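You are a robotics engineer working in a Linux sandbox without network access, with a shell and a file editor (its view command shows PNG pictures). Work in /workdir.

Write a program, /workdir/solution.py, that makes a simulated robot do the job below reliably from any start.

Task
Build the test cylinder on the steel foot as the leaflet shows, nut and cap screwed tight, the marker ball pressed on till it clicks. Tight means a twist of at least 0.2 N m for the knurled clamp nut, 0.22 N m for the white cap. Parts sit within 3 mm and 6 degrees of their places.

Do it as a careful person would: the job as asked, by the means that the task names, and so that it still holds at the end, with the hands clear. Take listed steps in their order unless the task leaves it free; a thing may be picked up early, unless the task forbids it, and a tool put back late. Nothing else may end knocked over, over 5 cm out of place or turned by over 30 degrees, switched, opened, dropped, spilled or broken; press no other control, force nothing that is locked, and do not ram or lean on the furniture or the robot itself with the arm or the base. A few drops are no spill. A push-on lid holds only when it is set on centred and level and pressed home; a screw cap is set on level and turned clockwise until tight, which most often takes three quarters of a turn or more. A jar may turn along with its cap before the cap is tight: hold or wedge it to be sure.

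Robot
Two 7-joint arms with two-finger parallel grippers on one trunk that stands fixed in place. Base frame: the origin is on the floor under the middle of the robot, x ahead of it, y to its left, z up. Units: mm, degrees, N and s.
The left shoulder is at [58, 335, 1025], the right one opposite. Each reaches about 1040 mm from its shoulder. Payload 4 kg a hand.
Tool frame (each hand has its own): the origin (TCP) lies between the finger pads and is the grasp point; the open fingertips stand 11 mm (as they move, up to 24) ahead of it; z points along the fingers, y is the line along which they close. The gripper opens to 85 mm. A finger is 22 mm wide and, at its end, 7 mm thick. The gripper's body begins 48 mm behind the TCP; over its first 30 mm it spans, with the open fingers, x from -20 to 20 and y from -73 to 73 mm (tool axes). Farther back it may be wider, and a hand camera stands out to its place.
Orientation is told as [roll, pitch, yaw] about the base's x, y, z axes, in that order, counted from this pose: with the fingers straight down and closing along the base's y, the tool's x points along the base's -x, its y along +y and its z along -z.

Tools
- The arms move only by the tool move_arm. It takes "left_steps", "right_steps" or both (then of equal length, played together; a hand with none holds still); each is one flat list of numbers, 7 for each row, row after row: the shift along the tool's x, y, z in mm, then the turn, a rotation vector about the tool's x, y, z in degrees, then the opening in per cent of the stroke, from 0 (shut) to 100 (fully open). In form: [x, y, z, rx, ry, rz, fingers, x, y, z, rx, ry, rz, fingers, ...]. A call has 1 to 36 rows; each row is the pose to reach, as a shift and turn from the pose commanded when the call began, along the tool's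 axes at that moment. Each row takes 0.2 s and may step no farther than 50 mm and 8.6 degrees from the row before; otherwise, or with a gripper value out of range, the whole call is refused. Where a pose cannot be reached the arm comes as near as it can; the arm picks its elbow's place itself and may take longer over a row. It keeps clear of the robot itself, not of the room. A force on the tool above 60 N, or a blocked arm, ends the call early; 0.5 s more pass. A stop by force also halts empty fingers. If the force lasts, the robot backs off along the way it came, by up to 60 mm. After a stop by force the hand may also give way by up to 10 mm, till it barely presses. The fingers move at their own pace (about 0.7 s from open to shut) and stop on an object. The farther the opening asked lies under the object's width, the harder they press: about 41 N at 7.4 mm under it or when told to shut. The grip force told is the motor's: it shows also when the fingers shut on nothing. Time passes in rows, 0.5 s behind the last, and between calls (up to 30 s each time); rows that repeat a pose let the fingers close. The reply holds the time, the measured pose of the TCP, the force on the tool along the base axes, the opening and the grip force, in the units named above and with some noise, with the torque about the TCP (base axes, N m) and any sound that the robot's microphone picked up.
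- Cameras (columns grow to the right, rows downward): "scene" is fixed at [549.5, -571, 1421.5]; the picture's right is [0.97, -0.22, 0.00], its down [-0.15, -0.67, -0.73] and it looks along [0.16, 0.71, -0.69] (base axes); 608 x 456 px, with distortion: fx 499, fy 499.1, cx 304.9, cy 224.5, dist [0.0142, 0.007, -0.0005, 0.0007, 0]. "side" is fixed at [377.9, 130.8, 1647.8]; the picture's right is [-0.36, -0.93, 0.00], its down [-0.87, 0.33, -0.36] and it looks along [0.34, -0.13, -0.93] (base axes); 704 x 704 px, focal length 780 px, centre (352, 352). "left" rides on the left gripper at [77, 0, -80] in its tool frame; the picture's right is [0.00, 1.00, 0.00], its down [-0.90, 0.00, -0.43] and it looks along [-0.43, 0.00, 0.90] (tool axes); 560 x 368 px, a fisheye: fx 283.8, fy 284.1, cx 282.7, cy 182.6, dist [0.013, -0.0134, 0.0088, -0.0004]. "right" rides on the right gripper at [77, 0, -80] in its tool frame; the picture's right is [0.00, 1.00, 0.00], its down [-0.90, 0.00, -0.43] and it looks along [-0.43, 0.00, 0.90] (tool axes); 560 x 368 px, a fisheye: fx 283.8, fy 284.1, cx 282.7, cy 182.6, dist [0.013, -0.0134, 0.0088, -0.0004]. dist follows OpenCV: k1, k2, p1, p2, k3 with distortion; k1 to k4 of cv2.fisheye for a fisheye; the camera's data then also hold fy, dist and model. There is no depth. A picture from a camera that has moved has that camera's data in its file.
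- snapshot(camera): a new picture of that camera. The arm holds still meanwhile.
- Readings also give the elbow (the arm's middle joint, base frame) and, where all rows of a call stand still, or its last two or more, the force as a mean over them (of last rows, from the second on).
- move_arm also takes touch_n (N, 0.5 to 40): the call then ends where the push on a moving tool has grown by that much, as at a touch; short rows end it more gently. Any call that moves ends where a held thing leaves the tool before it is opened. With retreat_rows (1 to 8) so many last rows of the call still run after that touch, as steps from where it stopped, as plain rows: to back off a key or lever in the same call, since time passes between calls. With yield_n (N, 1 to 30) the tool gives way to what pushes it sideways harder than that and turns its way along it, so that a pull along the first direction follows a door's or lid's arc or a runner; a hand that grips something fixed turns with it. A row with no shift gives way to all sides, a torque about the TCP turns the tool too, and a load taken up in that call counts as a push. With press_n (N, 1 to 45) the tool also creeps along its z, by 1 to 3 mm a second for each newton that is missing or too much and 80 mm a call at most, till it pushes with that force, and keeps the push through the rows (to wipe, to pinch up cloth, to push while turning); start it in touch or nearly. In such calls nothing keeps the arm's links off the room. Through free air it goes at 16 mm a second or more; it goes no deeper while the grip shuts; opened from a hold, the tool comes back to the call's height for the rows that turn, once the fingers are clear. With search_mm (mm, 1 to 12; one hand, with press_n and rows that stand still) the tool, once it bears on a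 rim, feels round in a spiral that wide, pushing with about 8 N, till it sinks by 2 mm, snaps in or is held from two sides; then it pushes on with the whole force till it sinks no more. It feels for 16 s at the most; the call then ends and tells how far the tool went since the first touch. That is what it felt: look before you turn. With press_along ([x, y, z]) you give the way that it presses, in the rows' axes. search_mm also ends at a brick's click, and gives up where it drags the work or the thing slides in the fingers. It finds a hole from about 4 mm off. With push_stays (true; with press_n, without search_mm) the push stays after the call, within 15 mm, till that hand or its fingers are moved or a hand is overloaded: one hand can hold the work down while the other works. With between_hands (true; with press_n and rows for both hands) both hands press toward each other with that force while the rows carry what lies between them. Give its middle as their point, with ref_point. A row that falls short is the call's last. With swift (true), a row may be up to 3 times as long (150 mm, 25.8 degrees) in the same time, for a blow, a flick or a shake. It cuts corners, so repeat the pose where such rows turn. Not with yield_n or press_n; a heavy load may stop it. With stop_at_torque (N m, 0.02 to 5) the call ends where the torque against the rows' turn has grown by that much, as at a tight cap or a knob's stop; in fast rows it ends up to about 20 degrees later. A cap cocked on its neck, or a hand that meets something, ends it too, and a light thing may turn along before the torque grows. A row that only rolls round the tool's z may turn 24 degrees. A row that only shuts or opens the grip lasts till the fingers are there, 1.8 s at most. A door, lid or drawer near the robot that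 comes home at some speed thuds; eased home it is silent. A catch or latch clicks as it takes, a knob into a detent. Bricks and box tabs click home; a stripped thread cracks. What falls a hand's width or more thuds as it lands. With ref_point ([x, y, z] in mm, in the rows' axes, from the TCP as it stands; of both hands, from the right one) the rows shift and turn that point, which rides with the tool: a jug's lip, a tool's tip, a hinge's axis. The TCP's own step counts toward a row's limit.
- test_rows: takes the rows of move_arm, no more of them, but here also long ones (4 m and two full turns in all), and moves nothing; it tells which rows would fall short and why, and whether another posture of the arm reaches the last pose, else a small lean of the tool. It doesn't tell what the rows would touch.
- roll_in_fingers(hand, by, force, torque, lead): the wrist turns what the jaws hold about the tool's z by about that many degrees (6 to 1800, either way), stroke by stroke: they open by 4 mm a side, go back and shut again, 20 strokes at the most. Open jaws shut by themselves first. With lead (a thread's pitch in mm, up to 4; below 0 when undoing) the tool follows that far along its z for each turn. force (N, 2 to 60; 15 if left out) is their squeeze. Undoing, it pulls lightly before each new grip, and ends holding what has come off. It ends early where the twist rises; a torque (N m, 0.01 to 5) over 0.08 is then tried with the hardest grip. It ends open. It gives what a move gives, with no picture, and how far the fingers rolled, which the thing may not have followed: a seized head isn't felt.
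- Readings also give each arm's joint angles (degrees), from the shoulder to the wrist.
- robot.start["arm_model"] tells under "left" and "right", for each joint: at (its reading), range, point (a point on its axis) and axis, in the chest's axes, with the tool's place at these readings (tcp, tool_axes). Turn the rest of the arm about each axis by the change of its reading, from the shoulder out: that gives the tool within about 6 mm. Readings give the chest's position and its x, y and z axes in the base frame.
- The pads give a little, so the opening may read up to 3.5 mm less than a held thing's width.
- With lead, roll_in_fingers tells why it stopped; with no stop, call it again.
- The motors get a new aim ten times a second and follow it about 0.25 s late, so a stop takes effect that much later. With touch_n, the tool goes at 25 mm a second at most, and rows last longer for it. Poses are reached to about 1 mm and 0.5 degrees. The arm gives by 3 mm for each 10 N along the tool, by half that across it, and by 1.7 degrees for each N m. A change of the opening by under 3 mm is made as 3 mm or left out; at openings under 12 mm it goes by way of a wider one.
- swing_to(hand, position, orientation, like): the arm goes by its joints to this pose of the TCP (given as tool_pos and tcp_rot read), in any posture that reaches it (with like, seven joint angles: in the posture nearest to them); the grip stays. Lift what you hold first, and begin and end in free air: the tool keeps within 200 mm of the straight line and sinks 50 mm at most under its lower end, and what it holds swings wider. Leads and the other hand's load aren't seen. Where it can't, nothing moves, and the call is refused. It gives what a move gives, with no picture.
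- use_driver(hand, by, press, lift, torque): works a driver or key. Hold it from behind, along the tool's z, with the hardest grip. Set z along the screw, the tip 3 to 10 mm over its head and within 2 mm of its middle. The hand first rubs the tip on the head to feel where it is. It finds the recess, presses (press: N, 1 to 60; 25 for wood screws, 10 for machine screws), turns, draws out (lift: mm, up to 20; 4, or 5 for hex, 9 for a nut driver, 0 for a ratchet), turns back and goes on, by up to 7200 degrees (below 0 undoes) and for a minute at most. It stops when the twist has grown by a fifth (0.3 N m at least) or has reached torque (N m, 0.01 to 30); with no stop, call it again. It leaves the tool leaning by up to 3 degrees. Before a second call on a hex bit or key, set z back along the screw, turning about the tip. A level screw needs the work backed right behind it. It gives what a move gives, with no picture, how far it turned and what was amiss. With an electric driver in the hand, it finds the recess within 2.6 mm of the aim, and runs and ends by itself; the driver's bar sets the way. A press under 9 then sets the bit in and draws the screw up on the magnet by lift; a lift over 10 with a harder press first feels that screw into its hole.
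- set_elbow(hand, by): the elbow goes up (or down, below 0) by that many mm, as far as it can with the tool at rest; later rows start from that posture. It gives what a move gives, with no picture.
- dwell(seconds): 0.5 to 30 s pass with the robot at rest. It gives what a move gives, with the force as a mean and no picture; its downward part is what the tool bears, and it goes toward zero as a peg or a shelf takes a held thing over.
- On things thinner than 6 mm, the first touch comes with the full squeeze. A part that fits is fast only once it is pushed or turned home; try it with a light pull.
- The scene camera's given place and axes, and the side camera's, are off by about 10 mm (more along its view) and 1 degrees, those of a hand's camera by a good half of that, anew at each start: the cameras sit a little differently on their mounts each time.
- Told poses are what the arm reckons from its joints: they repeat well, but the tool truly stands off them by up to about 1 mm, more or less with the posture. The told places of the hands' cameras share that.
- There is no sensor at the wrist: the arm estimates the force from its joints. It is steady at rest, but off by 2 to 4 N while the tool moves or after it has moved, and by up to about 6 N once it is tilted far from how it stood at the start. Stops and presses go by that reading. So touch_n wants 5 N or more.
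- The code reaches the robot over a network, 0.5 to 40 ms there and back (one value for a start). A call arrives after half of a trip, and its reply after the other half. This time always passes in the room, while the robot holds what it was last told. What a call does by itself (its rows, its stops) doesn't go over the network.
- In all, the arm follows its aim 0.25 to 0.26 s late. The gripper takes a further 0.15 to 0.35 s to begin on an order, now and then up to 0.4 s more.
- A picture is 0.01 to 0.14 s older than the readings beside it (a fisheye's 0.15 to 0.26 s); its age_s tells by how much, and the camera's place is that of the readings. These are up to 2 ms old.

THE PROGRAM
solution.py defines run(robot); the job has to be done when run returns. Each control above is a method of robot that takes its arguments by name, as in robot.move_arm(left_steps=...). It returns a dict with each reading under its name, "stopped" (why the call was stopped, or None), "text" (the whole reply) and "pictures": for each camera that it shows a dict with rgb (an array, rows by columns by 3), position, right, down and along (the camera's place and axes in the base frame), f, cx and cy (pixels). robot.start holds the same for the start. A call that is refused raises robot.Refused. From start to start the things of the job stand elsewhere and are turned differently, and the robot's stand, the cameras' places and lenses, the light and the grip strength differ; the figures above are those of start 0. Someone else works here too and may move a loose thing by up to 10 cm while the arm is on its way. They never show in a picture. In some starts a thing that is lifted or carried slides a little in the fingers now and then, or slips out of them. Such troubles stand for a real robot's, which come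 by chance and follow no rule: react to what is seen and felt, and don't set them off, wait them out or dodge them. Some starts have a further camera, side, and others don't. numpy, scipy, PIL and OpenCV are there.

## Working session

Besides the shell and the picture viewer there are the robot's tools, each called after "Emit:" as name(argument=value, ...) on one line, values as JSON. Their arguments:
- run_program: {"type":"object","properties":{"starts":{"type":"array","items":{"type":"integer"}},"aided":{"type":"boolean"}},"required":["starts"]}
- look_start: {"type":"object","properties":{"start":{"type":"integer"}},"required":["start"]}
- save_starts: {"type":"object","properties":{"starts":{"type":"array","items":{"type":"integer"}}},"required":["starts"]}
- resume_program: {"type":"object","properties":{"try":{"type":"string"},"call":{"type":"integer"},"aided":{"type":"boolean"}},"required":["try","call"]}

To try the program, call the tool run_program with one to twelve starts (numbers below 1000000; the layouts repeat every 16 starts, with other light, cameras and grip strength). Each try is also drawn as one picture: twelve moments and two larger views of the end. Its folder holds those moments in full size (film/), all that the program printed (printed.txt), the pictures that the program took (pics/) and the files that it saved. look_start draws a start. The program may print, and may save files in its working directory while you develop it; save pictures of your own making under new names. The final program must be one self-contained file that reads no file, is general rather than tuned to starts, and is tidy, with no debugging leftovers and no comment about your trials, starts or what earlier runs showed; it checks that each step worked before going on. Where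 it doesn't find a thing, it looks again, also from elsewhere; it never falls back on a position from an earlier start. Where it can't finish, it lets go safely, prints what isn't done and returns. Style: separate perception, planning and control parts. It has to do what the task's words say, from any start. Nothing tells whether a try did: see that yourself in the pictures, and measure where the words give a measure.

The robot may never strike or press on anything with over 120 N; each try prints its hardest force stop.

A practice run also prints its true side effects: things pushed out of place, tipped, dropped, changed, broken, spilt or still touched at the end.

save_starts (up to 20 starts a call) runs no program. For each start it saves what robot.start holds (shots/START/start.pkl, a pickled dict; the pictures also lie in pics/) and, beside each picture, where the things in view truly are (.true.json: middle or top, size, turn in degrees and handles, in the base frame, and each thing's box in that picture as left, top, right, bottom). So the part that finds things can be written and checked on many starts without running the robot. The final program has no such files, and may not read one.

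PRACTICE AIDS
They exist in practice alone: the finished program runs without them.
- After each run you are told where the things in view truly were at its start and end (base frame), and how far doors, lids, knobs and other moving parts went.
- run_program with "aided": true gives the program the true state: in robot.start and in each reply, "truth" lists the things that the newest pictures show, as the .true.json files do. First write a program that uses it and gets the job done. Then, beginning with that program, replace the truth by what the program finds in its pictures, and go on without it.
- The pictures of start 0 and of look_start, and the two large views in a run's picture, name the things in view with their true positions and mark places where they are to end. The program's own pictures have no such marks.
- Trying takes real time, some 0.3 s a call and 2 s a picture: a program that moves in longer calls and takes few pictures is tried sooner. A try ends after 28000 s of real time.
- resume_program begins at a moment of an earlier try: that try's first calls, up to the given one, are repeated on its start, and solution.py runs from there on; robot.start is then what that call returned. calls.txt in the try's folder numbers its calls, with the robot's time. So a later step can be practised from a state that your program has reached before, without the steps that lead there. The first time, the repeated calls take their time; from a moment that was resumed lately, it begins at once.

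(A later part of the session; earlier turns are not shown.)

```bash
cd /workdir; cat src/b_view.py src/c_spot.py
```

```text
# ======================================================================================
# Perception
# ======================================================================================

TABLE_RGB = np.array([136.0, 160.0, 143.0])     # pictures are balanced so that the table has this colour
NO_CORRECTION = Pose(np.zeros(3), np.eye(3))


class View:
    """A hand camera's picture, with the place of the camera and of the hand."""

    def __init__(self, picture, side, tool, width, correction=NO_CORRECTION):
        self.side, self.tool, self.width = side, tool, width
        axes = np.column_stack([picture["right"], picture["down"], picture["along"]])
        self.told = Pose(np.array(picture["position"], float), Rotation.from_matrix(axes).as_matrix())
        self.focal = np.array([picture["f"], picture["fy"]])
        self.centre = np.array([picture["cx"], picture["cy"]])
        self.lens = np.array(picture["dist"], float)
        self.size = np.array(picture["rgb"].shape[1::-1])
        self.correct(correction)
        self._classify(cv2.GaussianBlur(picture["rgb"].astype(np.float32), (0, 0), 0.6))

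    def correct(self, correction):
        """Takes in how the camera truly sits, and masks the fingers accordingly."""
        self.camera = self.told.times(correction)
        margin = 3.0 if correction is NO_CORRECTION else 1.5
        self.hidden = np.zeros(self.size[::-1], np.uint8)
        for box in finger_boxes(self.width):
            grown = [(min(a) - margin, max(a) + margin) for a in box]
            pixels = self.project(self.tool.to_base(box_surface(grown, 12)))
            cv2.fillConvexPoly(self.hidden, cv2.convexHull(np.round(pixels).astype(np.int32)), 1)

    def _bend(self, angle):
        return angle * (1 + sum(k * angle ** (2 * i + 2) for i, k in enumerate(self.lens)))

    def project(self, points, camera=None):
        q = (camera or self.camera).to_own(points)
        r = np.maximum(np.hypot(q[..., 0], q[..., 1]), 1e-9)
        return q[..., :2] * (self._bend(np.arctan2(r, q[..., 2])) / r)[..., None] * self.focal + self.centre

    def on_level(self, pixels, z):
        """Where the rays through these pixels meet the level `z`; far away if they don't."""
        q = (np.asarray(pixels, float) - self.centre) / self.focal
        r = np.maximum(np.linalg.norm(q, axis=-1, keepdims=True), 1e-9)
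        angle = r.copy()
        for _ in range(3):
            angle -= self._bend(angle) - r
        rays = np.concatenate([q / r * np.sin(angle), np.cos(angle)], -1) @ self.camera.axes.T
        return self.camera.place + rays * (z - self.camera.place[2]) / np.minimum(rays[..., 2:], -1e-3)

    def shows(self, pixels, border=2):
        """Which of these pixels lie in the picture and clear of the fingers."""
        inside = np.all((pixels >= border) & (pixels < self.size - 1 - border), axis=-1)
        return inside & (self.at(self.hidden, pixels) == 0)

    def at(self, layer, pixels):
        index = np.clip(np.round(pixels), 0, self.size - 1).astype(int)
        return layer[index[..., 1], index[..., 0]]

    def _classify(self, rgb):
        """Balances the colours on the table and sorts the pixels into colour classes."""
        def chroma(image):
            log = np.log(image + 8)
            return log[..., 1] - (log[..., 0] + log[..., 2]) / 2, log[..., 0] - log[..., 2]

        green, warm = chroma(rgb)
        lit = (rgb[..., 1] > 60) & (rgb.max(-1) < 253) & (self.hidden == 0) & (abs(warm) < 0.5) & (green < 0.3)
        table = lit & (green > np.percentile(green[lit], 88) - 0.04) if lit.any() else ~lit
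        self.rgb = rgb * (TABLE_RGB / np.median(rgb[table], axis=0)).astype(np.float32)
        green, warm = chroma(self.rgb)
        green, warm = green - chroma(TABLE_RGB)[0], warm - chroma(TABLE_RGB)[1]
        table = (np.hypot(green, warm / 2) < 0.06) & (self.rgb[..., 1] > 70)
        weight = cv2.blur(table.astype(np.float32), (61, 61)) + 1e-3
        around = (cv2.blur(self.rgb[..., 1] * table, (61, 61)) + 1e-3 * TABLE_RGB[1]) / weight
        self.shade = (self.rgb.mean(-1) / around).astype(np.float32)
        self.table = table & (self.shade > 0.5)
        red, blue = (warm > 0.4) & (green < -0.33), (warm < -0.3) & (self.shade > 0.25)
        yellow = (warm > 0.3) & ~red
        self.hues = {"red": red, "blue": blue, "yellow": yellow, "plain": ~(self.table | red | blue | yellow)}


# ---------- outlines of solids, and their fit to a picture's edges ----------

def circle(radius, z, count):
    """Points on a circle about the z axis, and their tangents."""
    a = np.arange(count) * 2 * np.pi / count
    return (np.column_stack([radius * np.cos(a), radius * np.sin(a), np.full(count, z)]),
            np.column_stack([-np.sin(a), np.cos(a), np.zeros(count)]))


def hidden_by(shape, points, eye):
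    """Which points the solid hides from the eye, all in the solid's frame."""
    ray = eye - points
    hidden = np.zeros(len(points), bool)
    rise = np.where(abs(ray[:, 2]) < 1e-6, 1e-6, ray[:, 2])
    nearest = -(points[:, :2] * ray[:, :2]).sum(1) / np.maximum((ray[:, :2] ** 2).sum(1), 1e-9)
    for radius, low, high in shape.tiers:
        t = np.sort([(low + 0.1 - points[:, 2]) / rise, (high - 0.1 - points[:, 2]) / rise], axis=0).clip(0, 1)
        first, last, closest = (np.linalg.norm(points[:, :2] + ray[:, :2] * at[:, None], axis=1)
                                for at in (t[0], t[1], nearest.clip(t[0], t[1])))
        through = np.maximum(first, last) < (shape.bore + 0.1 if 0 < shape.bore < radius else 0.0)
        hidden |= (t[1] > t[0]) & (closest < radius - 0.1) & ~through
    if shape.sphere:
        offset = shape.sphere[1] * UP - points
        t = ((offset * ray).sum(1) / (ray ** 2).sum(1)).clip(0, 1)
        hidden |= np.linalg.norm(offset - ray * t[:, None], axis=1) < shape.sphere[0] - 0.1
    return hidden


def pad_edges():
    """The edges of the fully open finger pads that the hand's camera sees, in the tool frame."""
    edges = [((-11.0, 42.6, -22), (-11.0, 42.6, 4)), ((-6, 42.6, 10.4), (6, 42.6, 10.4)),
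             ((11, 44.0, -24), (11, 44.0, 4)), ((11, 49.2, -24), (11, 49.2, -4)),
             ((11, 45, -27.2), (11, 48, -27.2)), ((11, 43.5, 6.8), (11, 48, 6.8))]
    edges = np.concatenate([edges, np.multiply(edges, (1, -1, 1))]) + (0.0, 0.45, 0.0)
    return (np.vstack([np.linspace(a, b, 12) for a, b in edges]),
            np.repeat([unit(b - a) for a, b in edges], 12, axis=0))


def outline(shape, eye):
    """Points on the edges of a solid that the eye sees, and their tangents, in the solid's frame."""
    if not isinstance(shape, Shape):
        return shape            # edges that are given as they are
    pieces = []
    away, toward = np.hypot(eye[0], eye[1]), np.arctan2(eye[1], eye[0])
    for radius, low, high in shape.tiers:
        pieces += [circle(radius, z, int(12 + 2 * radius)) for z in (low, high)]
        heights = np.arange(low + 1.5, high - 1, 4.0)
        for sign in (1, -1) if away > 1.2 * radius else ():
            a = toward + sign * np.arccos(radius / away)
            line = radius * np.array([np.cos(a), np.sin(a), 0]) + heights[:, None] * UP
            pieces.append((line, np.tile(UP, (len(line), 1))))
    if shape.bore:
        pieces += [circle(shape.bore, z, int(12 + 2 * shape.bore)) for z in (0.0, shape.height)]
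    if shape.sphere:
        radius, centre = shape.sphere[0], shape.sphere[1] * UP
        sine = radius / np.linalg.norm(eye - centre)
        points, tangents = circle(radius * np.sqrt(1 - sine ** 2), radius * sine, 44)
        axes = axes_about(unit(eye - centre))
        pieces.append((points @ axes.T + centre, tangents @ axes.T))
    points, tangents = map(np.vstack, zip(*pieces))
    seen = ~hidden_by(shape, points, eye)
    return points[seen], tangents[seen]


def freedom(shifts=(), turns=(), about=np.zeros(3)):
    """The ways in which a pose may be wrong: shifts and turns (about a point), each as long as is likely."""
    rows = [(*shift, 0, 0, 0) for shift in shifts]
    rows += [(*np.cross(about, np.radians(axis)), *axis) for axis in turns]
    return np.array(rows, float)


def moved(pose, twist):
    return Pose(turn(twist[3:]) @ pose.place + twist[:3], turn(twist[3:]) @ pose.axes)


SLIDE = freedom([(10, 0, 0), (0, 10, 0)])


@dataclass
class Fit:
    pose: Pose
    support: float      # the share of the seen outline that lies on an edge
    seen: float         # the share of the outline that the picture shows


def edge_profiles(view, shape, pose, reach, blockers):
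    """The picture's edge strength across the outline, at offsets of up to `reach` pixels."""
    points, tangents = outline(shape, pose.to_own(view.camera.place))
    pixels = view.project(pose.to_base(points))
    along = view.project(pose.to_base(points + 0.1 * tangents)) - pixels
    normals = along[:, ::-1] * (1, -1) / np.maximum(np.linalg.norm(along, axis=1, keepdims=True), 1e-9)
    shown = view.shows(pixels) | (not isinstance(shape, Shape))
    for other, its_pose in blockers:
        shown &= ~hidden_by(other, its_pose.to_own(pose.to_base(points)), its_pose.to_own(view.camera.place))
    if shown.sum() < 8:
        return None
    points, pixels, normals = points[shown], pixels[shown], normals[shown]
    offsets = np.arange(-reach - 1, reach + 1.01, 0.25)
    grid = (pixels[:, None] + offsets[:, None] * normals[:, None]).astype(np.float32)
    colours = cv2.remap(view.rgb, grid, None, cv2.INTER_CUBIC, borderMode=cv2.BORDER_REPLICATE)
    strength = np.linalg.norm(colours[:, 4:] - colours[:, :-4], axis=2)
    return points, normals, offsets[2:-2], strength, shown.mean()


def fit_outline(view, shape, pose, ways=SLIDE, reach=5.0, blockers=()):
    """Moves a solid, in the given ways, till its outline lies on the picture's edges."""
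    start, amounts, support, seen = pose, np.zeros(len(ways)), 0.0, 0.0
    for stage, width in enumerate((reach, 2.0, 1.5, 1.5)):
        profiles = edge_profiles(view, shape, pose, width, blockers)
        if profiles is None:
            return Fit(pose, 0.0, 0.0)
        points, normals, offsets, strength, seen = profiles
        pixels = view.project(pose.to_base(points))
        slopes = np.column_stack([((view.project(moved(pose, 0.01 * way).to_base(points)) - pixels)
                                   * normals).sum(1) / 0.01 for way in ways])
        if stage == 0:
            steps = np.linspace(-reach, reach, min(int(4 * reach) + 1, 73))
            shifts = np.stack(np.meshgrid(steps, steps), -1).reshape(-1, 2)
            index = np.round((shifts @ normals.T - offsets[0]) * 4).clip(0, len(offsets) - 1).astype(int)
            votes = (strength / (strength + 25))[np.arange(len(points)), index].sum(1)
            misses, weights = normals @ shifts[votes.argmax()], np.ones(len(points))
        else:
            before, here, after = strength[:, :-2], strength[:, 1:-1], strength[:, 2:]
            peaks = (here >= before) & (here > after)
            worth = peaks * here / (here + 25) * np.exp(-0.5 * (offsets[1:-1] / width) ** 2)
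            best = np.arange(len(points)), worth.argmax(1)
            curve = np.minimum(before[best] - 2 * here[best] + after[best], -1e-6)
            misses = offsets[1:-1][best[1]] + (0.125 * (before[best] - after[best]) / curve).clip(-0.2, 0.2)
            weights = peaks[best] * here[best] ** 2 / (here[best] ** 2 + 15 ** 2)
            support = float(np.mean(peaks[best] * (here[best] > 8) * (abs(misses) < 1.0)))
        step = np.zeros(len(ways))
        for _ in range(4):
            trust = weights / (1 + ((misses - slopes @ step) / 0.7) ** 2) / 1.5 ** 2 if stage else weights
            step = np.linalg.solve((slopes.T * trust) @ slopes + np.eye(len(ways)),
                                   (slopes.T * trust) @ misses - amounts)
        amounts += step
        pose = moved(start, amounts @ ways)
    return Fit(pose, support, seen)


# ---------- finding and naming the parts ----------

def resting(kind, x, y, table, heading=None):
    """A part with its middle over (x, y): upright, or lying with its axis along `heading`."""
    if heading is None:
        return standing(x, y, table)
    shape = kind.shape
    if shape.sphere:            # it lies on the sphere and on the socket's mouth
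        radius, centre = shape.sphere
        axis = unit(level(heading) + np.tan(np.radians(BALL_SLANT)) * UP)
        return Pose(np.array([x, y, table + radius]) - centre * axis, axes_about(axis))
    axis = level(heading)
    return Pose(np.array([x, y, table + shape.radius]) - shape.height / 2 * axis, axes_about(axis))


def middle(kind, pose):
    return pose.to_base((kind.shape.sphere[1] if kind.shape.sphere else kind.shape.height / 2) * UP)


def is_upright(pose):
    return pose.axes[2, 2] > 0.9


def table_ways(kind, pose):
    """How a part at rest on the table may differ from this pose."""
    if is_upright(pose):
        return SLIDE
    return freedom([(10, 0, 0), (0, 10, 0)], [20 * UP], middle(kind, pose))


def hull_of(pixels):
    return cv2.convexHull(np.asarray(pixels, np.float32))


def centroid(hull):
    moments = cv2.moments(hull)
    return np.array([moments["m10"], moments["m01"]]) / max(moments["m00"], 1e-6)


def silhouette(view, kind, pose):
    """The convex outline of a part. A rod mirrors the table, so it is left out."""
    points = [circle(r, z, 20)[0] for r, low, high in kind.shape.tiers if r > 5 for z in (low, high)]
    if kind.shape.sphere:
        points.append(outline(Shape((), sphere=kind.shape.sphere), pose.to_own(view.camera.place))[0])
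    return hull_of(view.project(pose.to_base(np.vstack(points))))


def blobs(view, table):
    """The patches of one colour class that could be a part, as (class, convex outline)."""
    for hue, mask in view.hues.items():
        mask = cv2.morphologyEx(mask.astype(np.uint8), cv2.MORPH_OPEN, np.ones((3, 3), np.uint8))
        if hue == "blue":       # bridges the logger's label
            mask = cv2.morphologyEx(mask, cv2.MORPH_CLOSE, np.ones((7, 7), np.uint8))
        for contour in cv2.findContours(mask, cv2.RETR_LIST, cv2.CHAIN_APPROX_NONE)[0]:
            pixels = contour[:, 0]
            if cv2.contourArea(contour, True) > -60 or pixels.min() < 1 or np.any(pixels.max(0) > view.size - 2):
                continue
            hull = hull_of(pixels)
            distance = np.linalg.norm(view.on_level(centroid(hull), table) - view.camera.place)
            if distance < 600 and cv2.contourArea(hull) < (170 * view.focal[0] / distance) ** 2:
                yield hue, hull


def lay_on_blob(view, kind, hull, table, heading):
    """The resting pose in which a part covers a blob best, and their overlap."""
    height = min(kind.shape.height, 2 * kind.shape.radius) / 2 if heading is not None or kind is FOOT \
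        else kind.shape.height / 2
    aim = view.on_level(centroid(hull), table + height)
    xy = aim[:2]
    for _ in range(3):
        pose = resting(kind, *xy, table, heading)
        model = silhouette(view, kind, pose)
        xy = xy + (aim - view.on_level(centroid(model), table + height))[:2]
    areas = cv2.contourArea(hull), cv2.contourArea(model)
    shared = min(cv2.intersectConvexConvex(hull, model)[0], *areas)
    return pose, shared / (sum(areas) - shared)


def shade_at(view, pose, points):
    return float(np.median(view.at(view.shade, view.project(pose.to_base(points)))))


def face_points(kind, pose):
    """Points of a part, in its frame, that an eye above it sees on its main surface."""
    shape = kind.shape
    if shape.sphere or not is_upright(pose):
        return circle(2.5, shape.sphere[1] if shape.sphere else shape.height / 2, 6)[0]
    radius, _, top = max((tier for tier in shape.tiers if tier[0] > 5), key=lambda tier: tier[2])
    return circle((radius + shape.bore) / 2, top, 12)[0]


def is_gone(view, kind, pose):
    """Whether the view shows bare table where a part should be."""
    pixels = view.project(pose.to_base(face_points(kind, pose)))
    return np.mean(view.shows(pixels) & view.at(view.table, pixels)) > 0.8


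def has_colour(view, kind, pose):
    points = face_points(kind, pose)
    pixels = view.project(pose.to_base(points))
    return (np.mean(view.at(view.hues[kind.hue], pixels)) > 0.5
            and 0.8 * kind.shade[0] <= shade_at(view, pose, points) <= 1.3 * kind.shade[1])


def looks_right(view, kind, pose):
    """1 where the brightness of a part's faces is that of its kind, less where it isn't."""
    shape, shade = kind.shape, shade_at(view, pose, face_points(kind, pose))
    if shape.sphere:
        marked = shade_at(view, pose, circle(2, 3.0, 6)[0]) < 0.55
    elif is_upright(pose):
        marked = not shape.bore or shade_at(view, pose, circle(1, shape.height, 4)[0]) < 0.8 * shade
    else:
        shade, marked = 1.15 * shade, True
    return (1.0 if kind.shade[0] <= shade <= kind.shade[1] else 0.4) * (1.0 if marked else 0.5)


def lying_poses(view, kind, hull, table, count):
    """The likeliest few poses, with their overlaps, in which a lying part covers a blob."""
    def worth(heading):
        pose, overlap = lay_on_blob(view, kind, hull, table, heading)
        return overlap * looks_right(view, kind, pose)

    best = sorted(range(0, 360, 30), key=worth)[-count:]
    for step in (10, 4):
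        best = [max((heading - step, heading, heading + step), key=worth) for heading in best]
    return [lay_on_blob(view, kind, hull, table, heading) for heading in best]


@dataclass
class Sighting:
    """One blob in one view, with a score and a pose for each kind that it may be."""
    view: View
    guesses: dict

    @property
    def place(self):
        kind = max(self.guesses, key=lambda k: self.guesses[k][0])
        return middle(kind, self.guesses[kind][1])[:2]

    def score(self, kind):
        return self.guesses.get(kind, (0.0,))[0]


def sightings(view, table, kinds=KINDS, toppled=False):
    """All that the view shows of these kinds; with `toppled`, parts that lie on their sides too."""
    found = []
    for hue, hull in blobs(view, table):
        guesses = {}
        for kind in (k for k in kinds if k.hue == hue):
            if lay_on_blob(view, kind, hull, table, None)[1] < (0.1 if toppled else 0.3):
                continue
            laid = [] if kind is BALL else [lay_on_blob(view, kind, hull, table, None)]
            if kind is BALL or (toppled and kind is not FOOT):
                laid += lying_poses(view, kind, hull, table, 1 if kind is BALL else 4)
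            for pose, overlap in laid:
                fit = fit_outline(view, kind.shape, pose, table_ways(kind, pose), 3.0)
                score = overlap * fit.support * looks_right(view, kind, fit.pose)
                if fit.seen > 0.6 and score > guesses.get(kind, (0.15,))[0]:
                    guesses[kind] = score, fit.pose
        if guesses:
            found.append(Sighting(view, guesses))
    return found


def name_parts(seen, wanted):
    """Groups sightings by place and gives each wanted kind its group, or None."""
    groups = []
    for sighting in sorted(seen, key=lambda s: -max(guess[0] for guess in s.guesses.values())):
        near = [g for g in groups if np.linalg.norm(g[0].place - sighting.place) < 32]
        if not near:
            groups.append([sighting])
        elif all(s.view is not sighting.view for s in near[0]):
            near[0].append(sighting)
    scores = np.array([[sum(s.score(kind) for s in group) / (len(group) + 0.5) for group in groups]
                       for kind in wanted]).reshape(len(wanted), len(groups))
    # Other kits have knobs that are much like the small parts, but this kit lies together.
    sure = [groups[row.argmax()][0].place for kind, row in zip(wanted, scores)
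            if kind.shape.radius > 15 and len(row) and row.max() > 0.4]
    if len(sure) > 3:
        apart = np.array([min(np.linalg.norm(g[0].place - place) for place in sure) for g in groups])
        scores = scores * np.interp(apart, (200, 400), (1.0, 0.6))
    named = [None] * len(wanted)
    for i, j in zip(*linear_sum_assignment(-scores)):
        if scores[i, j] > 0.28:
            named[i] = [s for s in groups[j] if s.score(wanted[i]) > 0.2]
    return named


# ---------- calibration ----------

def mount_from_pads(views):
    """How a hand's camera truly sits against its told place, judged by the open fingers; or None."""
    best, its_view = Fit(None, 0.0, 0.0), None
    for view in views:
        ways = freedom(10 * np.eye(3), np.eye(3), view.tool.place)
        for depth in sorted(np.arange(-27, 28, 3), key=abs):
            fit = fit_outline(view, pad_edges(), view.tool.shifted(depth * view.told.axes[:, 2]), ways, 36.0)
            if fit.support > 0.5:
                fit = fit_outline(view, pad_edges(), fit.pose, ways, 3.0)
            if fit.support > best.support:
                best, its_view = fit, view
            if best.support > 0.96:
                break
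        if best.support > 0.96:
            break
    if best.support < 0.8:
        return None
    return its_view.told.inverse().times(its_view.tool).times(best.pose.inverse()).times(its_view.told)


def calibrate(tracks, mounts, table):
    """Refines the cameras' mounts and the table's height on parts that several views show.

    `tracks` holds (kind, [(view, pose)]) for parts that stood still. Returns the mounts and the height.
    """
    sides = list(SIDES)
    marks, by_view = [], {}
    for kind, looks in tracks:
        height = kind.shape.sphere[0] if kind is BALL else max(t[2] for t in kind.shape.tiers if t[0] > 5)
        for side in sides:
            own = [(view, middle(kind, pose) if kind is BALL else pose.to_base(height * UP))
                   for view, pose in looks if view.side == side]
            if len(own) > 1:
                for view, point in own:
                    by_view.setdefault(view, []).append((len(marks), view.project(point)))
                marks.append([*np.median([point[:2] for _, point in own], axis=0), height])
    marks = np.array(marks).reshape(-1, 3)
    pads = np.array([0.0, 38.0, 98.0])          # where the pads are in a camera's frame: it turns about them
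    likely = np.concatenate([[0.4, 0.4, 0.4, 0.35, 0.15, 0.15] if mounts[side] is not NO_CORRECTION
                             else [10, 10, 15, 1, 1, 1] for side in sides] + [[30.0], [0.25] * 3 * len(by_view)])

    def refined(x):
        return {side: mounts[side].times(Pose(shift + pads - turn(rotvec) @ pads, turn(rotvec)))
                for side, (shift, rotvec) in zip(sides, x[:12].reshape(2, 2, 3))}

    def residuals(x):
        points = marks + np.column_stack([x[len(likely):].reshape(-1, 2), np.full(len(marks), table + x[12])])
        cameras, errors = refined(x), x[13:len(likely)].reshape(-1, 3)
        misses = [view.project(points[[mark for mark, _ in own]], view.told.times(cameras[view.side]).shifted(error))
                  - [pixel for _, pixel in own] for (view, own), error in zip(by_view.items(), errors)]
        return np.concatenate([miss.ravel() / 0.3 for miss in misses] + [x[:len(likely)] / likely])

    x = least_squares(residuals, np.zeros(len(likely) + 2 * len(marks)), loss="soft_l1", max_nfev=12).x
    return refined(x), table + x[12]
```

```bash
cd /workdir; cat src/d_world.py
```

```text
# ---------- what is known of the table and of the parts ----------

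ROUNDING = 2.0      # their rounded edges make held parts look this much farther than they are


class TableMap:
    """Where the table top is bare, and how high foreign things (such as the leaflet) may stand on it."""
    CELL = 10.0
    CORNER = np.array([300.0, -900.0])
    COUNT = (100, 180)

    def __init__(self, views, height, parts):
        self.cells = np.moveaxis(np.indices(self.COUNT), 0, -1) * self.CELL + self.CORNER
        points = np.dstack([self.cells, np.full(self.COUNT, height)])
        bare = np.zeros(self.COUNT, bool)
        for view in views:
            pixels = view.project(points)
            near = np.linalg.norm(points - view.camera.place, axis=-1) < 650
            bare |= near & view.shows(pixels) & view.at(view.table, pixels)
        for part in parts:
            bare |= np.linalg.norm(self.cells - part.place[:2], axis=-1) < part.kind.shape.radius + 15
        bare = cv2.morphologyEx(bare.astype(np.uint8), cv2.MORPH_OPEN, np.ones((3, 3), np.uint8))
        _, labels, sizes, _ = cv2.connectedComponentsWithStats(bare)
        bare = (labels == 1 + sizes[1:, cv2.CC_STAT_AREA].argmax()).astype(np.uint8)
        top = cv2.fillConvexPoly(np.zeros_like(bare), cv2.convexHull(cv2.findNonZero(bare)), 1)
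        covered = cv2.morphologyEx(top & (1 - bare), cv2.MORPH_OPEN, np.ones((3, 3), np.uint8))
        depth = self.CELL * cv2.distanceTransform(covered, cv2.DIST_L2, 3)
        self.heights = np.where(covered, height + np.minimum(2.5 * depth, 300), -np.inf)
        self.room = self.CELL * cv2.distanceTransform(top & (1 - covered), cv2.DIST_L2, 3)

    def at(self, layer, points):
        index = np.round((points[..., :2] - self.CORNER) / self.CELL).clip(0, np.subtract(self.COUNT, 1)).astype(int)
        return layer[index[..., 0], index[..., 1]]


@dataclass(eq=False)
class Part:
    kind: Kind
    seat: float                 # how high over the table it ends
    pose: Pose = None           # None while it isn't known where the part lies
    place: np.ndarray = None    # where its middle was last
    seen_in: View = None
    sought: bool = False        # whether a search has been made since it was last seen
    fell: bool = False

    @property
    def rest(self):
        """How high it stands when it is set on, before any screwing."""
        return self.seat + (self.kind.thread.travel if self.kind.thread else 0.0)

    def set(self, pose, view=None):
        self.pose, self.place, self.seen_in, self.sought = pose, middle(self.kind, pose), view, False


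class World:
    """The table, the loose parts, and the assembly: the foot with all that is built on it."""

    def __init__(self):
        self.table = NOMINAL_TABLE
        self.map = None
        self.parts = [Part(kind, seat) for kind, seat in LEAFLET]
        self.foot = self.parts[0]
        self.built = {}         # part: its height over the table
        self.carried = None

    def loose(self):
        return [part for part in self.parts[1:] if part not in self.built and part is not self.carried]

    def lost(self):
        return [part for part in [self.foot] + self.loose() if part.pose is None]

    def assembly(self, but=None):
        built = [(part.kind, z) for part, z in self.built.items() if part is not but]
        tiers, kinds = FOOT.shape.tiers + sum((kind.shape.raised(z) for kind, z in built), ()), dict(built)
        sphere = (BALL.shape.sphere[0], BALL.shape.sphere[1] + kinds[BALL]) if BALL in kinds else ()
        return Shape(tiers, SLEEVE.shape.bore if SLEEVE in kinds and CAP not in kinds else 0.0, sphere)

    def top(self):
        return self.table + self.assembly().height

    def on_foot(self, height):
        return standing(*self.foot.pose.place[:2], self.table + height)

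    def shape_of(self, part):
        return self.assembly() if part is self.foot else part.kind.shape

    def solids(self, but=None):
        """The shape and pose of all that stands on the table."""
        return [(self.shape_of(part), part.pose) for part in [self.foot] + self.loose()
                if part is not but and part.pose is not None]

    def survey(self, views):
        """Finds the parts, the table's height and the cameras' mounts, which it returns."""
        mounts = {side: mount_from_pads([view for view in views[::-1] if view.side == side]) or NO_CORRECTION
                  for side in SIDES}
        kinds = [part.kind for part in self.parts]
        for view in views:
            view.correct(mounts[view.side])
        named = name_parts([sighting for view in views for sighting in sightings(view, self.table)], kinds)
        tracks = [(kind, [(s.view, s.guesses[kind][1]) for s in group if s.score(kind) > 0.45])
                  for kind, group in zip(kinds, named) if group]
        mounts, self.table = calibrate(tracks, mounts, self.table)
        for view in views:
            view.correct(mounts[view.side])
        named = name_parts([sighting for view in views for sighting in sightings(view, self.table)], kinds)
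        for part, group in zip(self.parts, named):
            if group:
                best = max(group, key=lambda sighting: sighting.score(part.kind))
                part.set(best.guesses[part.kind][1])
        return mounts

    def observe(self, view, in_hand=()):
        """Brings the places of all parts that the view shows up to date."""
        doubtful = []
        for part in [self.foot] + self.loose():
            if part.pose is not None and np.linalg.norm(part.place - view.camera.place) < 480:
                fit = fit_outline(view, self.shape_of(part), part.pose, table_ways(part.kind, part.pose), 7.0,
                                  [*self.solids(but=part), *in_hand])
                if fit.seen > 0.4 and fit.support > (0.4 if part is self.foot else 0.5):
                    part.set(fit.pose, view)
                elif is_gone(view, part.kind, part.pose):
                    part.pose = None
                elif fit.seen > 0.7:
                    doubtful.append(part)
        sought = self.lost() + doubtful
        if self.foot in sought and self.built:
            sought.remove(self.foot)
            self._recognise_assembly(view, in_hand)
        if sought:
            self._recognise(view, sought)

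    def _is_taken(self, place, but):
        return any(np.linalg.norm(part.place[:2] - place) < part.kind.shape.radius + 5
                   for part in [self.foot] + self.loose() if part is not but and part.pose is not None)

    def _recognise(self, view, sought):
        hues = {part.kind.hue for part in sought}
        seen = sightings(view, self.table, [kind for kind in KINDS if kind.hue in hues],
                         any(part.fell for part in sought))
        for part in sought:
            def worth(sighting):
                score = sighting.score(part.kind)
                away = 0 if part.place is None else np.linalg.norm(sighting.place - part.place[:2])
                if score < 0.85 * max(map(sighting.score, sighting.guesses)) or self._is_taken(sighting.place, part):
                    return 0.0
                return score * np.interp(away, (150, 500), (1.0, 0.7))

            best = max(seen, key=worth, default=None)
            if best and worth(best) > 0.35:
                part.set(best.guesses[part.kind][1], view)

    def _recognise_assembly(self, view, in_hand):
        """Looks for the assembly by its highest coloured part."""
        mark, height = [(part.kind, z) for part, z in self.built.items() if part.kind.hue != "plain"][-1]
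        fits = []
        for hue, hull in blobs(view, self.table):
            xy = lay_on_blob(view, mark, hull, self.table + height, None)[0].place[:2]
            if hue == mark.hue and not self._is_taken(xy, self.foot):
                fits.append(fit_outline(view, self.assembly(), standing(*xy, self.table), SLIDE, 9.0, in_hand))
        best = max((fit for fit in fits if fit.seen > 0.5), key=lambda fit: fit.support, default=None)
        if best and best.support > 0.5:
            self.foot.set(best.pose, view)

    def find_on_foot(self, view, part):
        """The pose of a part that the view shows on the assembly, wherever it sits along the axis; or None."""
        below = self.assembly(but=part)
        blockers = [] if part.kind is SLEEVE else [(below, self.foot.pose)]
        ways = freedom([(0.7, 0, 0), (0, 0.7, 0), 5 * UP])
        fits = [fit_outline(view, part.kind.shape, self.on_foot(height), ways, 3.0, blockers)
                for height in np.arange(part.seat, below.height + 1, 5.0)]
        fits = [fit for fit in fits if fit.seen > 0.4 and fit.support > 0.5 and has_colour(view, part.kind, fit.pose)]
        return max(fits, key=lambda fit: fit.support).pose if fits else None

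    def sight_past(self, view, in_hand):
        """Refines the assembly's place on what shows of it through and around the part that is held over it."""
        fit = fit_outline(view, self.assembly(), self.foot.pose, freedom([(1, 0, 0), (0, 1, 0)]), 3.0, in_hand)
        if fit.support > 0.5:
            self.foot.set(fit.pose, view)


def hold_in(view, kind, hold):
    """A carried part's pose in the tool frame, as the view shows it; or None. `hold` is how it sat before."""
    x, y, z = view.tool.axes.T
    pose = view.tool.times(hold)
    sight = unit(middle(kind, pose) - view.camera.place)
    still = fit_outline(view, kind.shape, pose, freedom([2 * np.cross(y, sight), y, 0.1 * sight]), 4.0)
    ways = freedom([6 * x, y, 6 * z], [10 * y, 3 * z], middle(kind, pose))
    slid = max((fit_outline(view, kind.shape, pose.shifted(depth * sight), ways, reach)
                for depth, reach in ((0, 4.0), (0, 16.0), (10, 16.0))), key=lambda fit: fit.support)
    slid.pose = slid.pose.shifted(-ROUNDING * sight)
    has_slid = (np.linalg.norm(middle(kind, slid.pose) - middle(kind, still.pose)) > 2.5
                or angle_between(slid.pose.axes[:, 2], pose.axes[:, 2]) > 3)
    best = slid if has_slid and slid.support > still.support + 0.05 else still
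    return view.tool.inverse().times(best.pose) if best.support > 0.4 else None
```

```bash
cd /workdir; cat src/e_plan.py
```

```text
# ======================================================================================
# Planning
# ======================================================================================

UPPER_ARM, FOREARM, HAND_LENGTH = 420.8, 314.4, 309.5
HOVER = 100.0       # the hand stops and looks this high over a grasp
HOLDER_TILT = 62.0  # the hand that holds the foot leans this far, to keep under the one that screws
HOLDER_OPENING = 66.0


@lru_cache(maxsize=None)
def hand_points(opening):
    """Points on the hand, its cameras and the wrist, in the tool frame."""
    boxes = finger_boxes(opening) + [((-57, -30), (-22, 22), (-112, -74)), ((66, 97), (-11, 11), (-105, -75)),
                                     ((35, 74), (-46, 46), (-157, -130))]
    wrist = [circle(38 if z > -240 else 48, z, 16)[0] for z in range(-75, -360, -18)]
    return np.vstack([box_surface(box, 11) for box in boxes] + wrist)


def load_points(kind, hold):
    """Points on a held part, in the tool frame."""
    shape = kind.shape
    heights = np.linspace(0, shape.height, int(shape.height / 20) + 2)
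    return hold.to_base(np.vstack([circle(shape.radius, z, 12)[0] for z in heights]))


class Obstacles:
    """All that stands on the table, as upright columns, and the map of the foreign things."""

    def __init__(self, world, but=None):
        self.map, self.table = world.map, world.table
        columns = []
        for shape, pose in world.solids(but):
            if is_upright(pose):
                tiers = shape.tiers + (((shape.sphere[0], 0, shape.height),) if shape.sphere else ())
                columns += [(*pose.place[:2], radius, pose.place[2] + top) for radius, _, top in tiers]
            else:
                columns += [(*pose.to_base(z * UP)[:2], shape.radius + 1, world.table + 2 * shape.radius)
                            for z in np.linspace(0, shape.height, int(shape.height / 12) + 2)]
        self.columns = np.array(columns).reshape(-1, 4)

    def gap(self, points):
        """The least room between these points and the obstacles."""
        aside = np.hypot(points[:, :1] - self.columns[:, 0], points[:, 1:2] - self.columns[:, 1]) - self.columns[:, 2]
        above = points[:, 2:] - self.columns[:, 3]
        gap = np.where((aside > 0) & (above > 0), np.hypot(aside, above), np.maximum(aside, above)).min(initial=999)
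        return min(gap, (points[:, 2] - self.map.at(self.map.heights, points)).min()) if self.map else gap


class Reach:
    """What one arm reaches."""

    def __init__(self, side, shoulder):
        self.side, self.shoulder = side, shoulder

    def bearing(self, place):
        return heading_of(place - self.shoulder)

    def margin(self, *tools):
        """How far these tool poses lie, at least, inside the arm's reach and the wrist's range."""
        margins = []
        for tool in tools:
            to_wrist = tool.place - HAND_LENGTH * tool.axes[:, 2] - self.shoulder
            span = np.linalg.norm(to_wrist)
            along = to_wrist / span
            drop = np.arccos(np.clip((span ** 2 + FOREARM ** 2 - UPPER_ARM ** 2) / (2 * span * FOREARM), -1, 1))
            forearm = np.cos(drop) * along - np.sin(drop) * unit(UP - along[2] * along)
            margins += [span - 285, 727 - span, 3 * (115 - angle_between(forearm, tool.axes[:, 2]))]
        return min(margins)

    def worth(self, tools, obstacles=None, points=None):
        """How good a series of tool poses is, of which the first is the lowest; -inf if it won't do."""
        margin = self.margin(*tools)
        if margin < 0:
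            return -np.inf
        gap = obstacles.gap(tools[0].to_base(points)) if obstacles else 20.0
        skew = abs(wrap(facing(tools[0].axes) - self.bearing(tools[0].place)))
        return min(gap, 20.0) + min(margin, 50.0) / 5 - skew / 10 if gap > 2.5 else -np.inf

    def headings(self, place, spread=90):
        return self.bearing(place) + np.arange(-spread, spread + 1, 7.5)

    def station(self):
        """Where the hand waits, clear of the table and of the other arm."""
        sign = SIDES[self.side]
        return Pose(self.shoulder + (330.0, 200.0 * sign, 50.0), lean(25 * sign, 25))


def best_of(options):
    """The option of the highest worth, from (worth, option) pairs; None if none will do."""
    worth, option = max(options, key=lambda pair: pair[0], default=(-np.inf, None))
    return option if np.isfinite(worth) else None


def grip_on(kind, heading, tilt):
    """The tool's pose in a part's frame. The pads' low corner lies on the axis, so the bore stays free."""
    axes, tip = lean(heading, tilt), fingertip(kind.width)
    if kind.shape.sphere:
        return Pose(kind.shape.sphere[1] * UP - axes @ (0.0, 0.0, tip - 10.0), axes)
    return Pose(kind.grip_height * UP - axes @ (-11.0, 0.0, tip), axes)


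def carrying(hold, place, heading):
    """The tool pose, with this heading, in which a held part stands upright at `place`."""
    axis = hold.axes[:, 2]
    across = unit(np.array([0.0, 1.0, 0.0]) - axis[1] * axis)
    wanted = level(heading - 90)
    axes = np.column_stack([np.cross(wanted, UP), wanted, UP]) @ np.array([np.cross(across, axis), across, axis])
    return Pose(place - axes @ hold.place, axes)


def viewpoint(world, heading, kind=None, hold=None):
    """The tool pose from which the assembly shows beyond the fingers, and beyond a part that they hold."""
    axes = lean(heading, 45)
    lowest = ((hand_points(60) if kind is None else load_points(kind, hold)) @ axes.T)[:, 2].min()
    short = 75.0 if kind is None else 170.0 if kind is SLEEVE else 110.0
    place = world.foot.pose.place - short * level(heading)
    return Pose(np.array([place[0], place[1], world.top() + 20 - lowest]), axes)


def plan_delivery(world, reach, part, hold):
    """The worth of the best heading from which this arm can set a held part on the assembly, and that heading."""
    obstacles, points = Obstacles(world, but=world.foot), hand_points(part.kind.width + 16)
    seat = world.on_foot(part.rest).place
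    over = np.array([seat[0], seat[1], world.top() + 10])
    return max((reach.worth([carrying(hold, seat, heading), carrying(hold, over, heading),
                             viewpoint(world, heading, part.kind, hold)], obstacles, points), heading)
               for heading in reach.headings(seat, 75))


@dataclass
class Grasp:
    side: str
    grip: Pose          # the tool's pose in the frame of the part as it lies
    hold: Pose          # the part's pose in the tool frame, with the end up that is to be up
    opening: float
    delivers: bool      # whether it can be set on the assembly from this grasp, by this arm


def grips_on(kind, pose, reach, delivering):
    """Tool poses that take a part, each with the part's pose as it counts for that grip, and a penalty."""
    if is_upright(pose):
        tilts = (45, 54, 62) if delivering else (45, 62, 20, -25)
        for tilt in tilts:
            for heading in reach.headings(pose.place, 90 if tilt > 40 else 180):
                yield pose.times(grip_on(kind, heading, tilt)), pose, abs(tilt - 45) / 1.5
        return
    flipped = pose.times(Pose(kind.shape.height * UP, np.diag([1.0, -1.0, -1.0])))
    for end_up in (pose, flipped) if kind.reversible else (pose,):
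        for tilt in (90 - BALL_SLANT, 68, 55) if kind is BALL else (62, 50):
            yield end_up.times(grip_on(kind, heading_of(-end_up.axes[2]), tilt)), end_up, (90 - tilt) / 2


def plan_grasp(world, reaches, part, favoured):
    """The best grasp on a loose part: if possible one from which it can be set on without a regrasp."""
    obstacles = Obstacles(world, but=part)
    for delivering in (True, False):
        for spare in (18, 9):
            options, opening = [], part.kind.width + spare
            for reach in reaches:
                deliveries = {}
                for tool, pose, penalty in grips_on(part.kind, part.pose, reach, delivering):
                    lowest = tool.to_base(hand_points(part.kind.width))[:, 2].min() - world.table
                    if lowest < -2:
                        continue
                    tool = tool.shifted(max(0.0, 1.5 - lowest) * UP)
                    hold = tool.inverse().times(pose)
                    worth = reach.worth([tool, tool.shifted(HOVER * UP)], obstacles, hand_points(opening))
                    if delivering and np.isfinite(worth):
                        if penalty not in deliveries:
                            deliveries[penalty] = plan_delivery(world, reach, part, hold)[0]
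                        worth += deliveries[penalty] / 2
                    options.append((worth - penalty + 4 * (reach.side == favoured),
                                    Grasp(reach.side, part.pose.inverse().times(tool), hold, opening, delivering)))
            if best_of(options):
                return best_of(options)
    return None


def plan_set_down(world, reach, kind, hold, near):
    """A tool pose that stands a held part on a bare spot of the table, close to `near`."""
    obstacles, table_map = Obstacles(world), world.map
    spots = table_map.cells[::2, ::2][table_map.room[::2, ::2] > 70]
    spots = np.column_stack([spots, np.full(len(spots), world.table)])
    for spot in spots[np.argsort(np.linalg.norm(spots[:, :2] - near[:2], axis=1))]:
        tall = obstacles.gap(spot[None] + 100 * UP)
        if obstacles.gap(spot[None]) > kind.shape.radius + 35 and tall > 90:
            tools = [carrying(hold, spot, heading) for heading in reach.headings(spot, 180)[::2]]
            tool = best_of((reach.worth([tool, tool.shifted(HOVER * UP)], obstacles, hand_points(kind.width + 18)),
                            tool) for tool in tools)
            if tool:
                return tool
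    return None


def screwing_pose(world, part, reach):
    """The tool pose, straight down, that takes a nut or cap on the assembly by its rim."""
    height = world.built[part] + part.kind.thread.grip_height + fingertip(part.kind.width)
    place = world.on_foot(height).place
    return Pose(place, lean(reach.bearing(place), 0))


def plan_holding(world, reach):
    """The tool pose in which this arm holds the foot by its base."""
    obstacles = Obstacles(world, but=world.foot)
    tools = [world.foot.pose.times(grip_on(FOOT, heading, HOLDER_TILT))
             for heading in reach.headings(world.foot.place, 75)]
    return best_of((reach.worth([tool, tool.shifted(2 * HOVER * UP)], obstacles, hand_points(HOLDER_OPENING)), tool)
                   for tool in tools)


def plan_look(world, reach, place):
    """The worth of the best tool pose from which the camera shows the table around `place`, and that pose."""
    options = []
    for tilt, short in ((20, 60.0), (45, 170.0)):
        for heading in reach.headings(place, 60)[::2]:
            tool = Pose(np.array([*(place[:2] - short * level(heading)[:2]), world.table + 235]), lean(heading, tilt))
            options.append((reach.worth([tool], Obstacles(world), hand_points(FULL_OPENING)) - tilt / 10, tool))
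    return max(options, key=lambda option: option[0])


def search_places(world, around):
    """Places on the table to look at, the nearest to `around` first."""
    grid = [np.array([x, y, world.table]) for x in (580.0, 800.0) for y in np.arange(-480.0, 481.0, 240.0)]
    if around is None:
        return grid[::-1]
    near = [around + 110 * level(heading) for heading in (180, 60, -60)]
    return [around] + near + sorted(grid, key=lambda place: np.linalg.norm(place - around))


def between(start, goal, swing, step):
    """The poses on the straight way to a goal, at most a row's shift and turn apart.

    `swing` is the change of heading, which may be the long way round.
    """
    rest = rotvec_of((turn(swing * UP) @ start.axes).T @ goal.axes)
    count = max(np.linalg.norm(goal.place - start.place) / step, np.hypot(1.1 * swing, 1.5 * np.linalg.norm(rest)) / 8.3)
    count = max(1, int(np.ceil(count)))
    return [Pose(start.place + share * (goal.place - start.place), turn(share * swing * UP) @ start.axes @ turn(share * rest))
            for share in np.arange(1, count + 1) / count]


def plan_way(obstacles, reach, points, start, goal, swing):
    """The poses of a way from one tool pose to another: straight if that is clear, else over the top."""
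    def room(tool):
        placed = tool.to_base(points)
        return min(obstacles.gap(placed), placed[:, 2].min() - obstacles.table)

    enough = min(30.0, room(start), room(goal)) - 2
    options = []
    for height in [0.0] + list(obstacles.table + np.arange(150.0, 400.0, 35.0)):
        up, across = (tool.shifted(max(0.0, height - tool.place[2]) * UP) for tool in (start, goal))
        checked = between(up, across, swing, 20.0)
        worth = min(min(map(room, checked)) - enough, 0.0) + min(reach.margin(*checked) + 10, 0.0) / 3
        way = between(up, across, swing, 45.0)
        if up.place[2] > start.place[2]:
            way = between(start, up, 0.0, 45.0) + way
        if across.place[2] > goal.place[2]:
            way = way + between(across, goal, 0.0, 40.0)
        if worth == 0:
            return way
        options.append((worth - height / 200, way))
    return best_of(options)
```

```bash
cd /workdir; cat src/f_arms.py
```

```text
# ======================================================================================
# Control
# ======================================================================================

class Trouble(Exception):
    """A step didn't work."""


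class Slipped(Trouble):
    """The fingers lost what they held."""


class Arm:
    """One arm: its readings, its moves and its camera."""

    def __init__(self, rig, side):
        self.rig, self.side = rig, side
        chest = Pose(np.array(rig.reply["chest position"]), np.transpose(rig.reply["chest axes"]))
        self.reach = Reach(side, chest.to_base(rig.reply["arm_model"][side]["point"][1]))
        self.mount = NO_CORRECTION
        self.opening = FULL_OPENING
        self.held_width = None
        self.aim = self.pose        # rows count from the commanded pose, which no reading tells

    def read(self, name):
        return self.rig.reply[f"{self.side}_{name}"]

    @property
    def pose(self):
        axes = Rotation.from_euler("xyz", self.read("tcp_rot"), degrees=True).as_matrix() @ np.diag([-1.0, 1.0, -1.0])
        return Pose(np.array(self.read("tool_pos")), axes)

    @property
    def winding(self):
        """How far the wrist is wound clockwise from the middle of its range."""
        joints = self.read("joint angles")
        return SIDES[self.side] * (joints[6] + joints[4] * np.cos(np.radians(joints[5])))

    def swing_toward(self, goal):
        """The change of heading that leads to a goal and leaves the wrist least wound."""
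        direct = wrap(facing(goal.axes) - facing(self.aim.axes))
        by_shoulder = self.reach.bearing(goal.place) - self.reach.bearing(self.aim.place)
        return min((direct, direct - 360, direct + 360),
                   key=lambda swing: abs(self.winding - swing + by_shoulder) + abs(swing) / 20)

    def row(self, pose):
        return [*self.aim.to_own(pose.place), *rotvec_of(self.aim.axes.T @ pose.axes), self.opening / 0.85]

    def is_at(self, goal, shift=4.0, angle=3.0):
        return (np.linalg.norm(self.pose.place - goal.place) < shift
                and np.linalg.norm(rotvec_of(self.pose.axes.T @ goal.axes)) < angle)

    def note_arrival(self, goal, touched):
        """Updates the estimate of the commanded pose after rows that led to `goal`."""
        way, miss = goal.place - self.aim.place, self.pose.place - goal.place
        if touched:
            self.aim = goal.shifted(unit(way) * (miss @ unit(way)))
        elif self.rig.reply["stopped"] or not self.is_at(goal):
            self.aim = self.pose
        else:
            trust = min(0.15 + np.linalg.norm(way) / 400, 0.7)
            self.aim = Pose(goal.place + trust * miss, goal.axes @ turn(0.3 * rotvec_of(goal.axes.T @ self.pose.axes)))

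    def follow(self, poses, settle=0, touch=None):
        """Moves through poses that lie a row apart. Returns whether it ended at a touch."""
        poses = list(poses) + [poses[-1]] * settle
        options = {"touch_n": touch} if touch else {}
        while poses:
            count = 1
            while count < min(len(poses), 36) and np.linalg.norm(self.row(poses[count])[3:6]) < 150:
                count += 1
            stopped = self.rig.move({self: [self.row(pose) for pose in poses[:count]]}, **options)
            touched = bool(touch and stopped and "as was asked" in stopped)
            self.note_arrival(poses[count - 1], touched)
            self.check_load(stopped and not touched)
            if touched:
                return True
            if stopped:
                raise Trouble(f"the {self.side} arm was stopped: {stopped}")
            poses = poses[count:]
        return False

    def check_load(self, wait):
        if self.held_width and wait:
            self.rig.move({self: [self.row(self.aim)] * 3})
        if self.held_width and self.read("width") < self.held_width - 5:
            self.held_width = None
            raise Slipped(f"the part slipped from the {self.side} hand")

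    def straight(self, goal, step=30.0, settle=0, touch=None):
        return self.follow(between(self.aim, goal, wrap(facing(goal.axes) - facing(self.aim.axes)), step), settle, touch)

    def rise(self, by):
        self.straight(self.aim.shifted(by * UP))

    def feel_down(self, goal, force=7.0):
        """Goes slowly to a pose below. Returns whether it met something on the way."""
        return self.straight(goal, 5.0, touch=force)

    def grip(self, opening):
        self.opening, self.held_width = opening, None
        self.rig.move({self: [self.row(self.aim)]})

    def roll(self, angle, sink=0.0):
        """Turns the hand clockwise about its own axis while it sinks along it."""
        count = int(np.ceil(abs(angle) / 24))
        rows = [[0, 0, sink * share, 0, 0, angle * share, self.opening / 0.85] for share in np.arange(1, count + 1) / count]
        stopped = self.rig.move({self: rows})
        goal = self.aim.times(Pose(sink * UP, turn(angle * UP)))
        self.aim = goal if not stopped and self.is_at(goal, 6.0, 8.0) else self.pose
        if stopped:
            raise Trouble(f"the {self.side} arm was stopped: {stopped}")

    def unwind(self):
        """Takes the arm, high over the table, into the posture that leaves the wrist the most room."""
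        goal = self.aim
        sign = SIDES[self.side]
        like = [-sign * self.reach.bearing(goal.place), 40, 0, 90, 0, 20, 0]
        angles = Rotation.from_matrix(goal.axes @ np.diag([-1.0, 1.0, -1.0])).as_euler("xyz", degrees=True)
        try:
            self.rig.reply = self.rig.robot.swing_to(hand=self.side, position=goal.place.tolist(),
                                                     orientation=angles.tolist(), like=like)
        except self.rig.robot.Refused:
            return
        self.aim = self.pose
        self.check_load(False)

    def picture(self):
        return self.rig.robot.snapshot(camera=self.side)["pictures"][self.side]

    def look(self):
        return View(self.picture(), self.side, self.pose, self.read("width"), self.mount)


class Rig:
    """The robot with its two arms and its latest readings."""

    def __init__(self, robot):
        self.robot, self.reply = robot, robot.start
        self.arms = {side: Arm(self, side) for side in SIDES}

    def other(self, arm):
        return next(other for other in self.arms.values() if other is not arm)

    def move(self, rows, **options):
        """Plays each arm's rows. Returns why the call was stopped, or None."""
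        steps = {f"{arm.side}_steps": [round(float(x), 3) for row in own for x in row] for arm, own in rows.items()}
        self.reply = self.robot.move_arm(**steps, **options)
        return self.reply["stopped"]

    def move_both(self, goals):
        """Moves both hands straight to their goals at once, and lets them come to rest."""
        ways = {arm: between(arm.aim, goal, arm.swing_toward(goal), 45.0) for arm, goal in goals.items()}
        count = max(map(len, ways.values())) + 1
        stopped = self.move({arm: [arm.row(pose) for pose in way + way[-1:] * (count - len(way))]
                             for arm, way in ways.items()})
        for arm, goal in goals.items():
            arm.note_arrival(goal, False)
        if stopped:
            raise Trouble(f"the arms were stopped: {stopped}")
```

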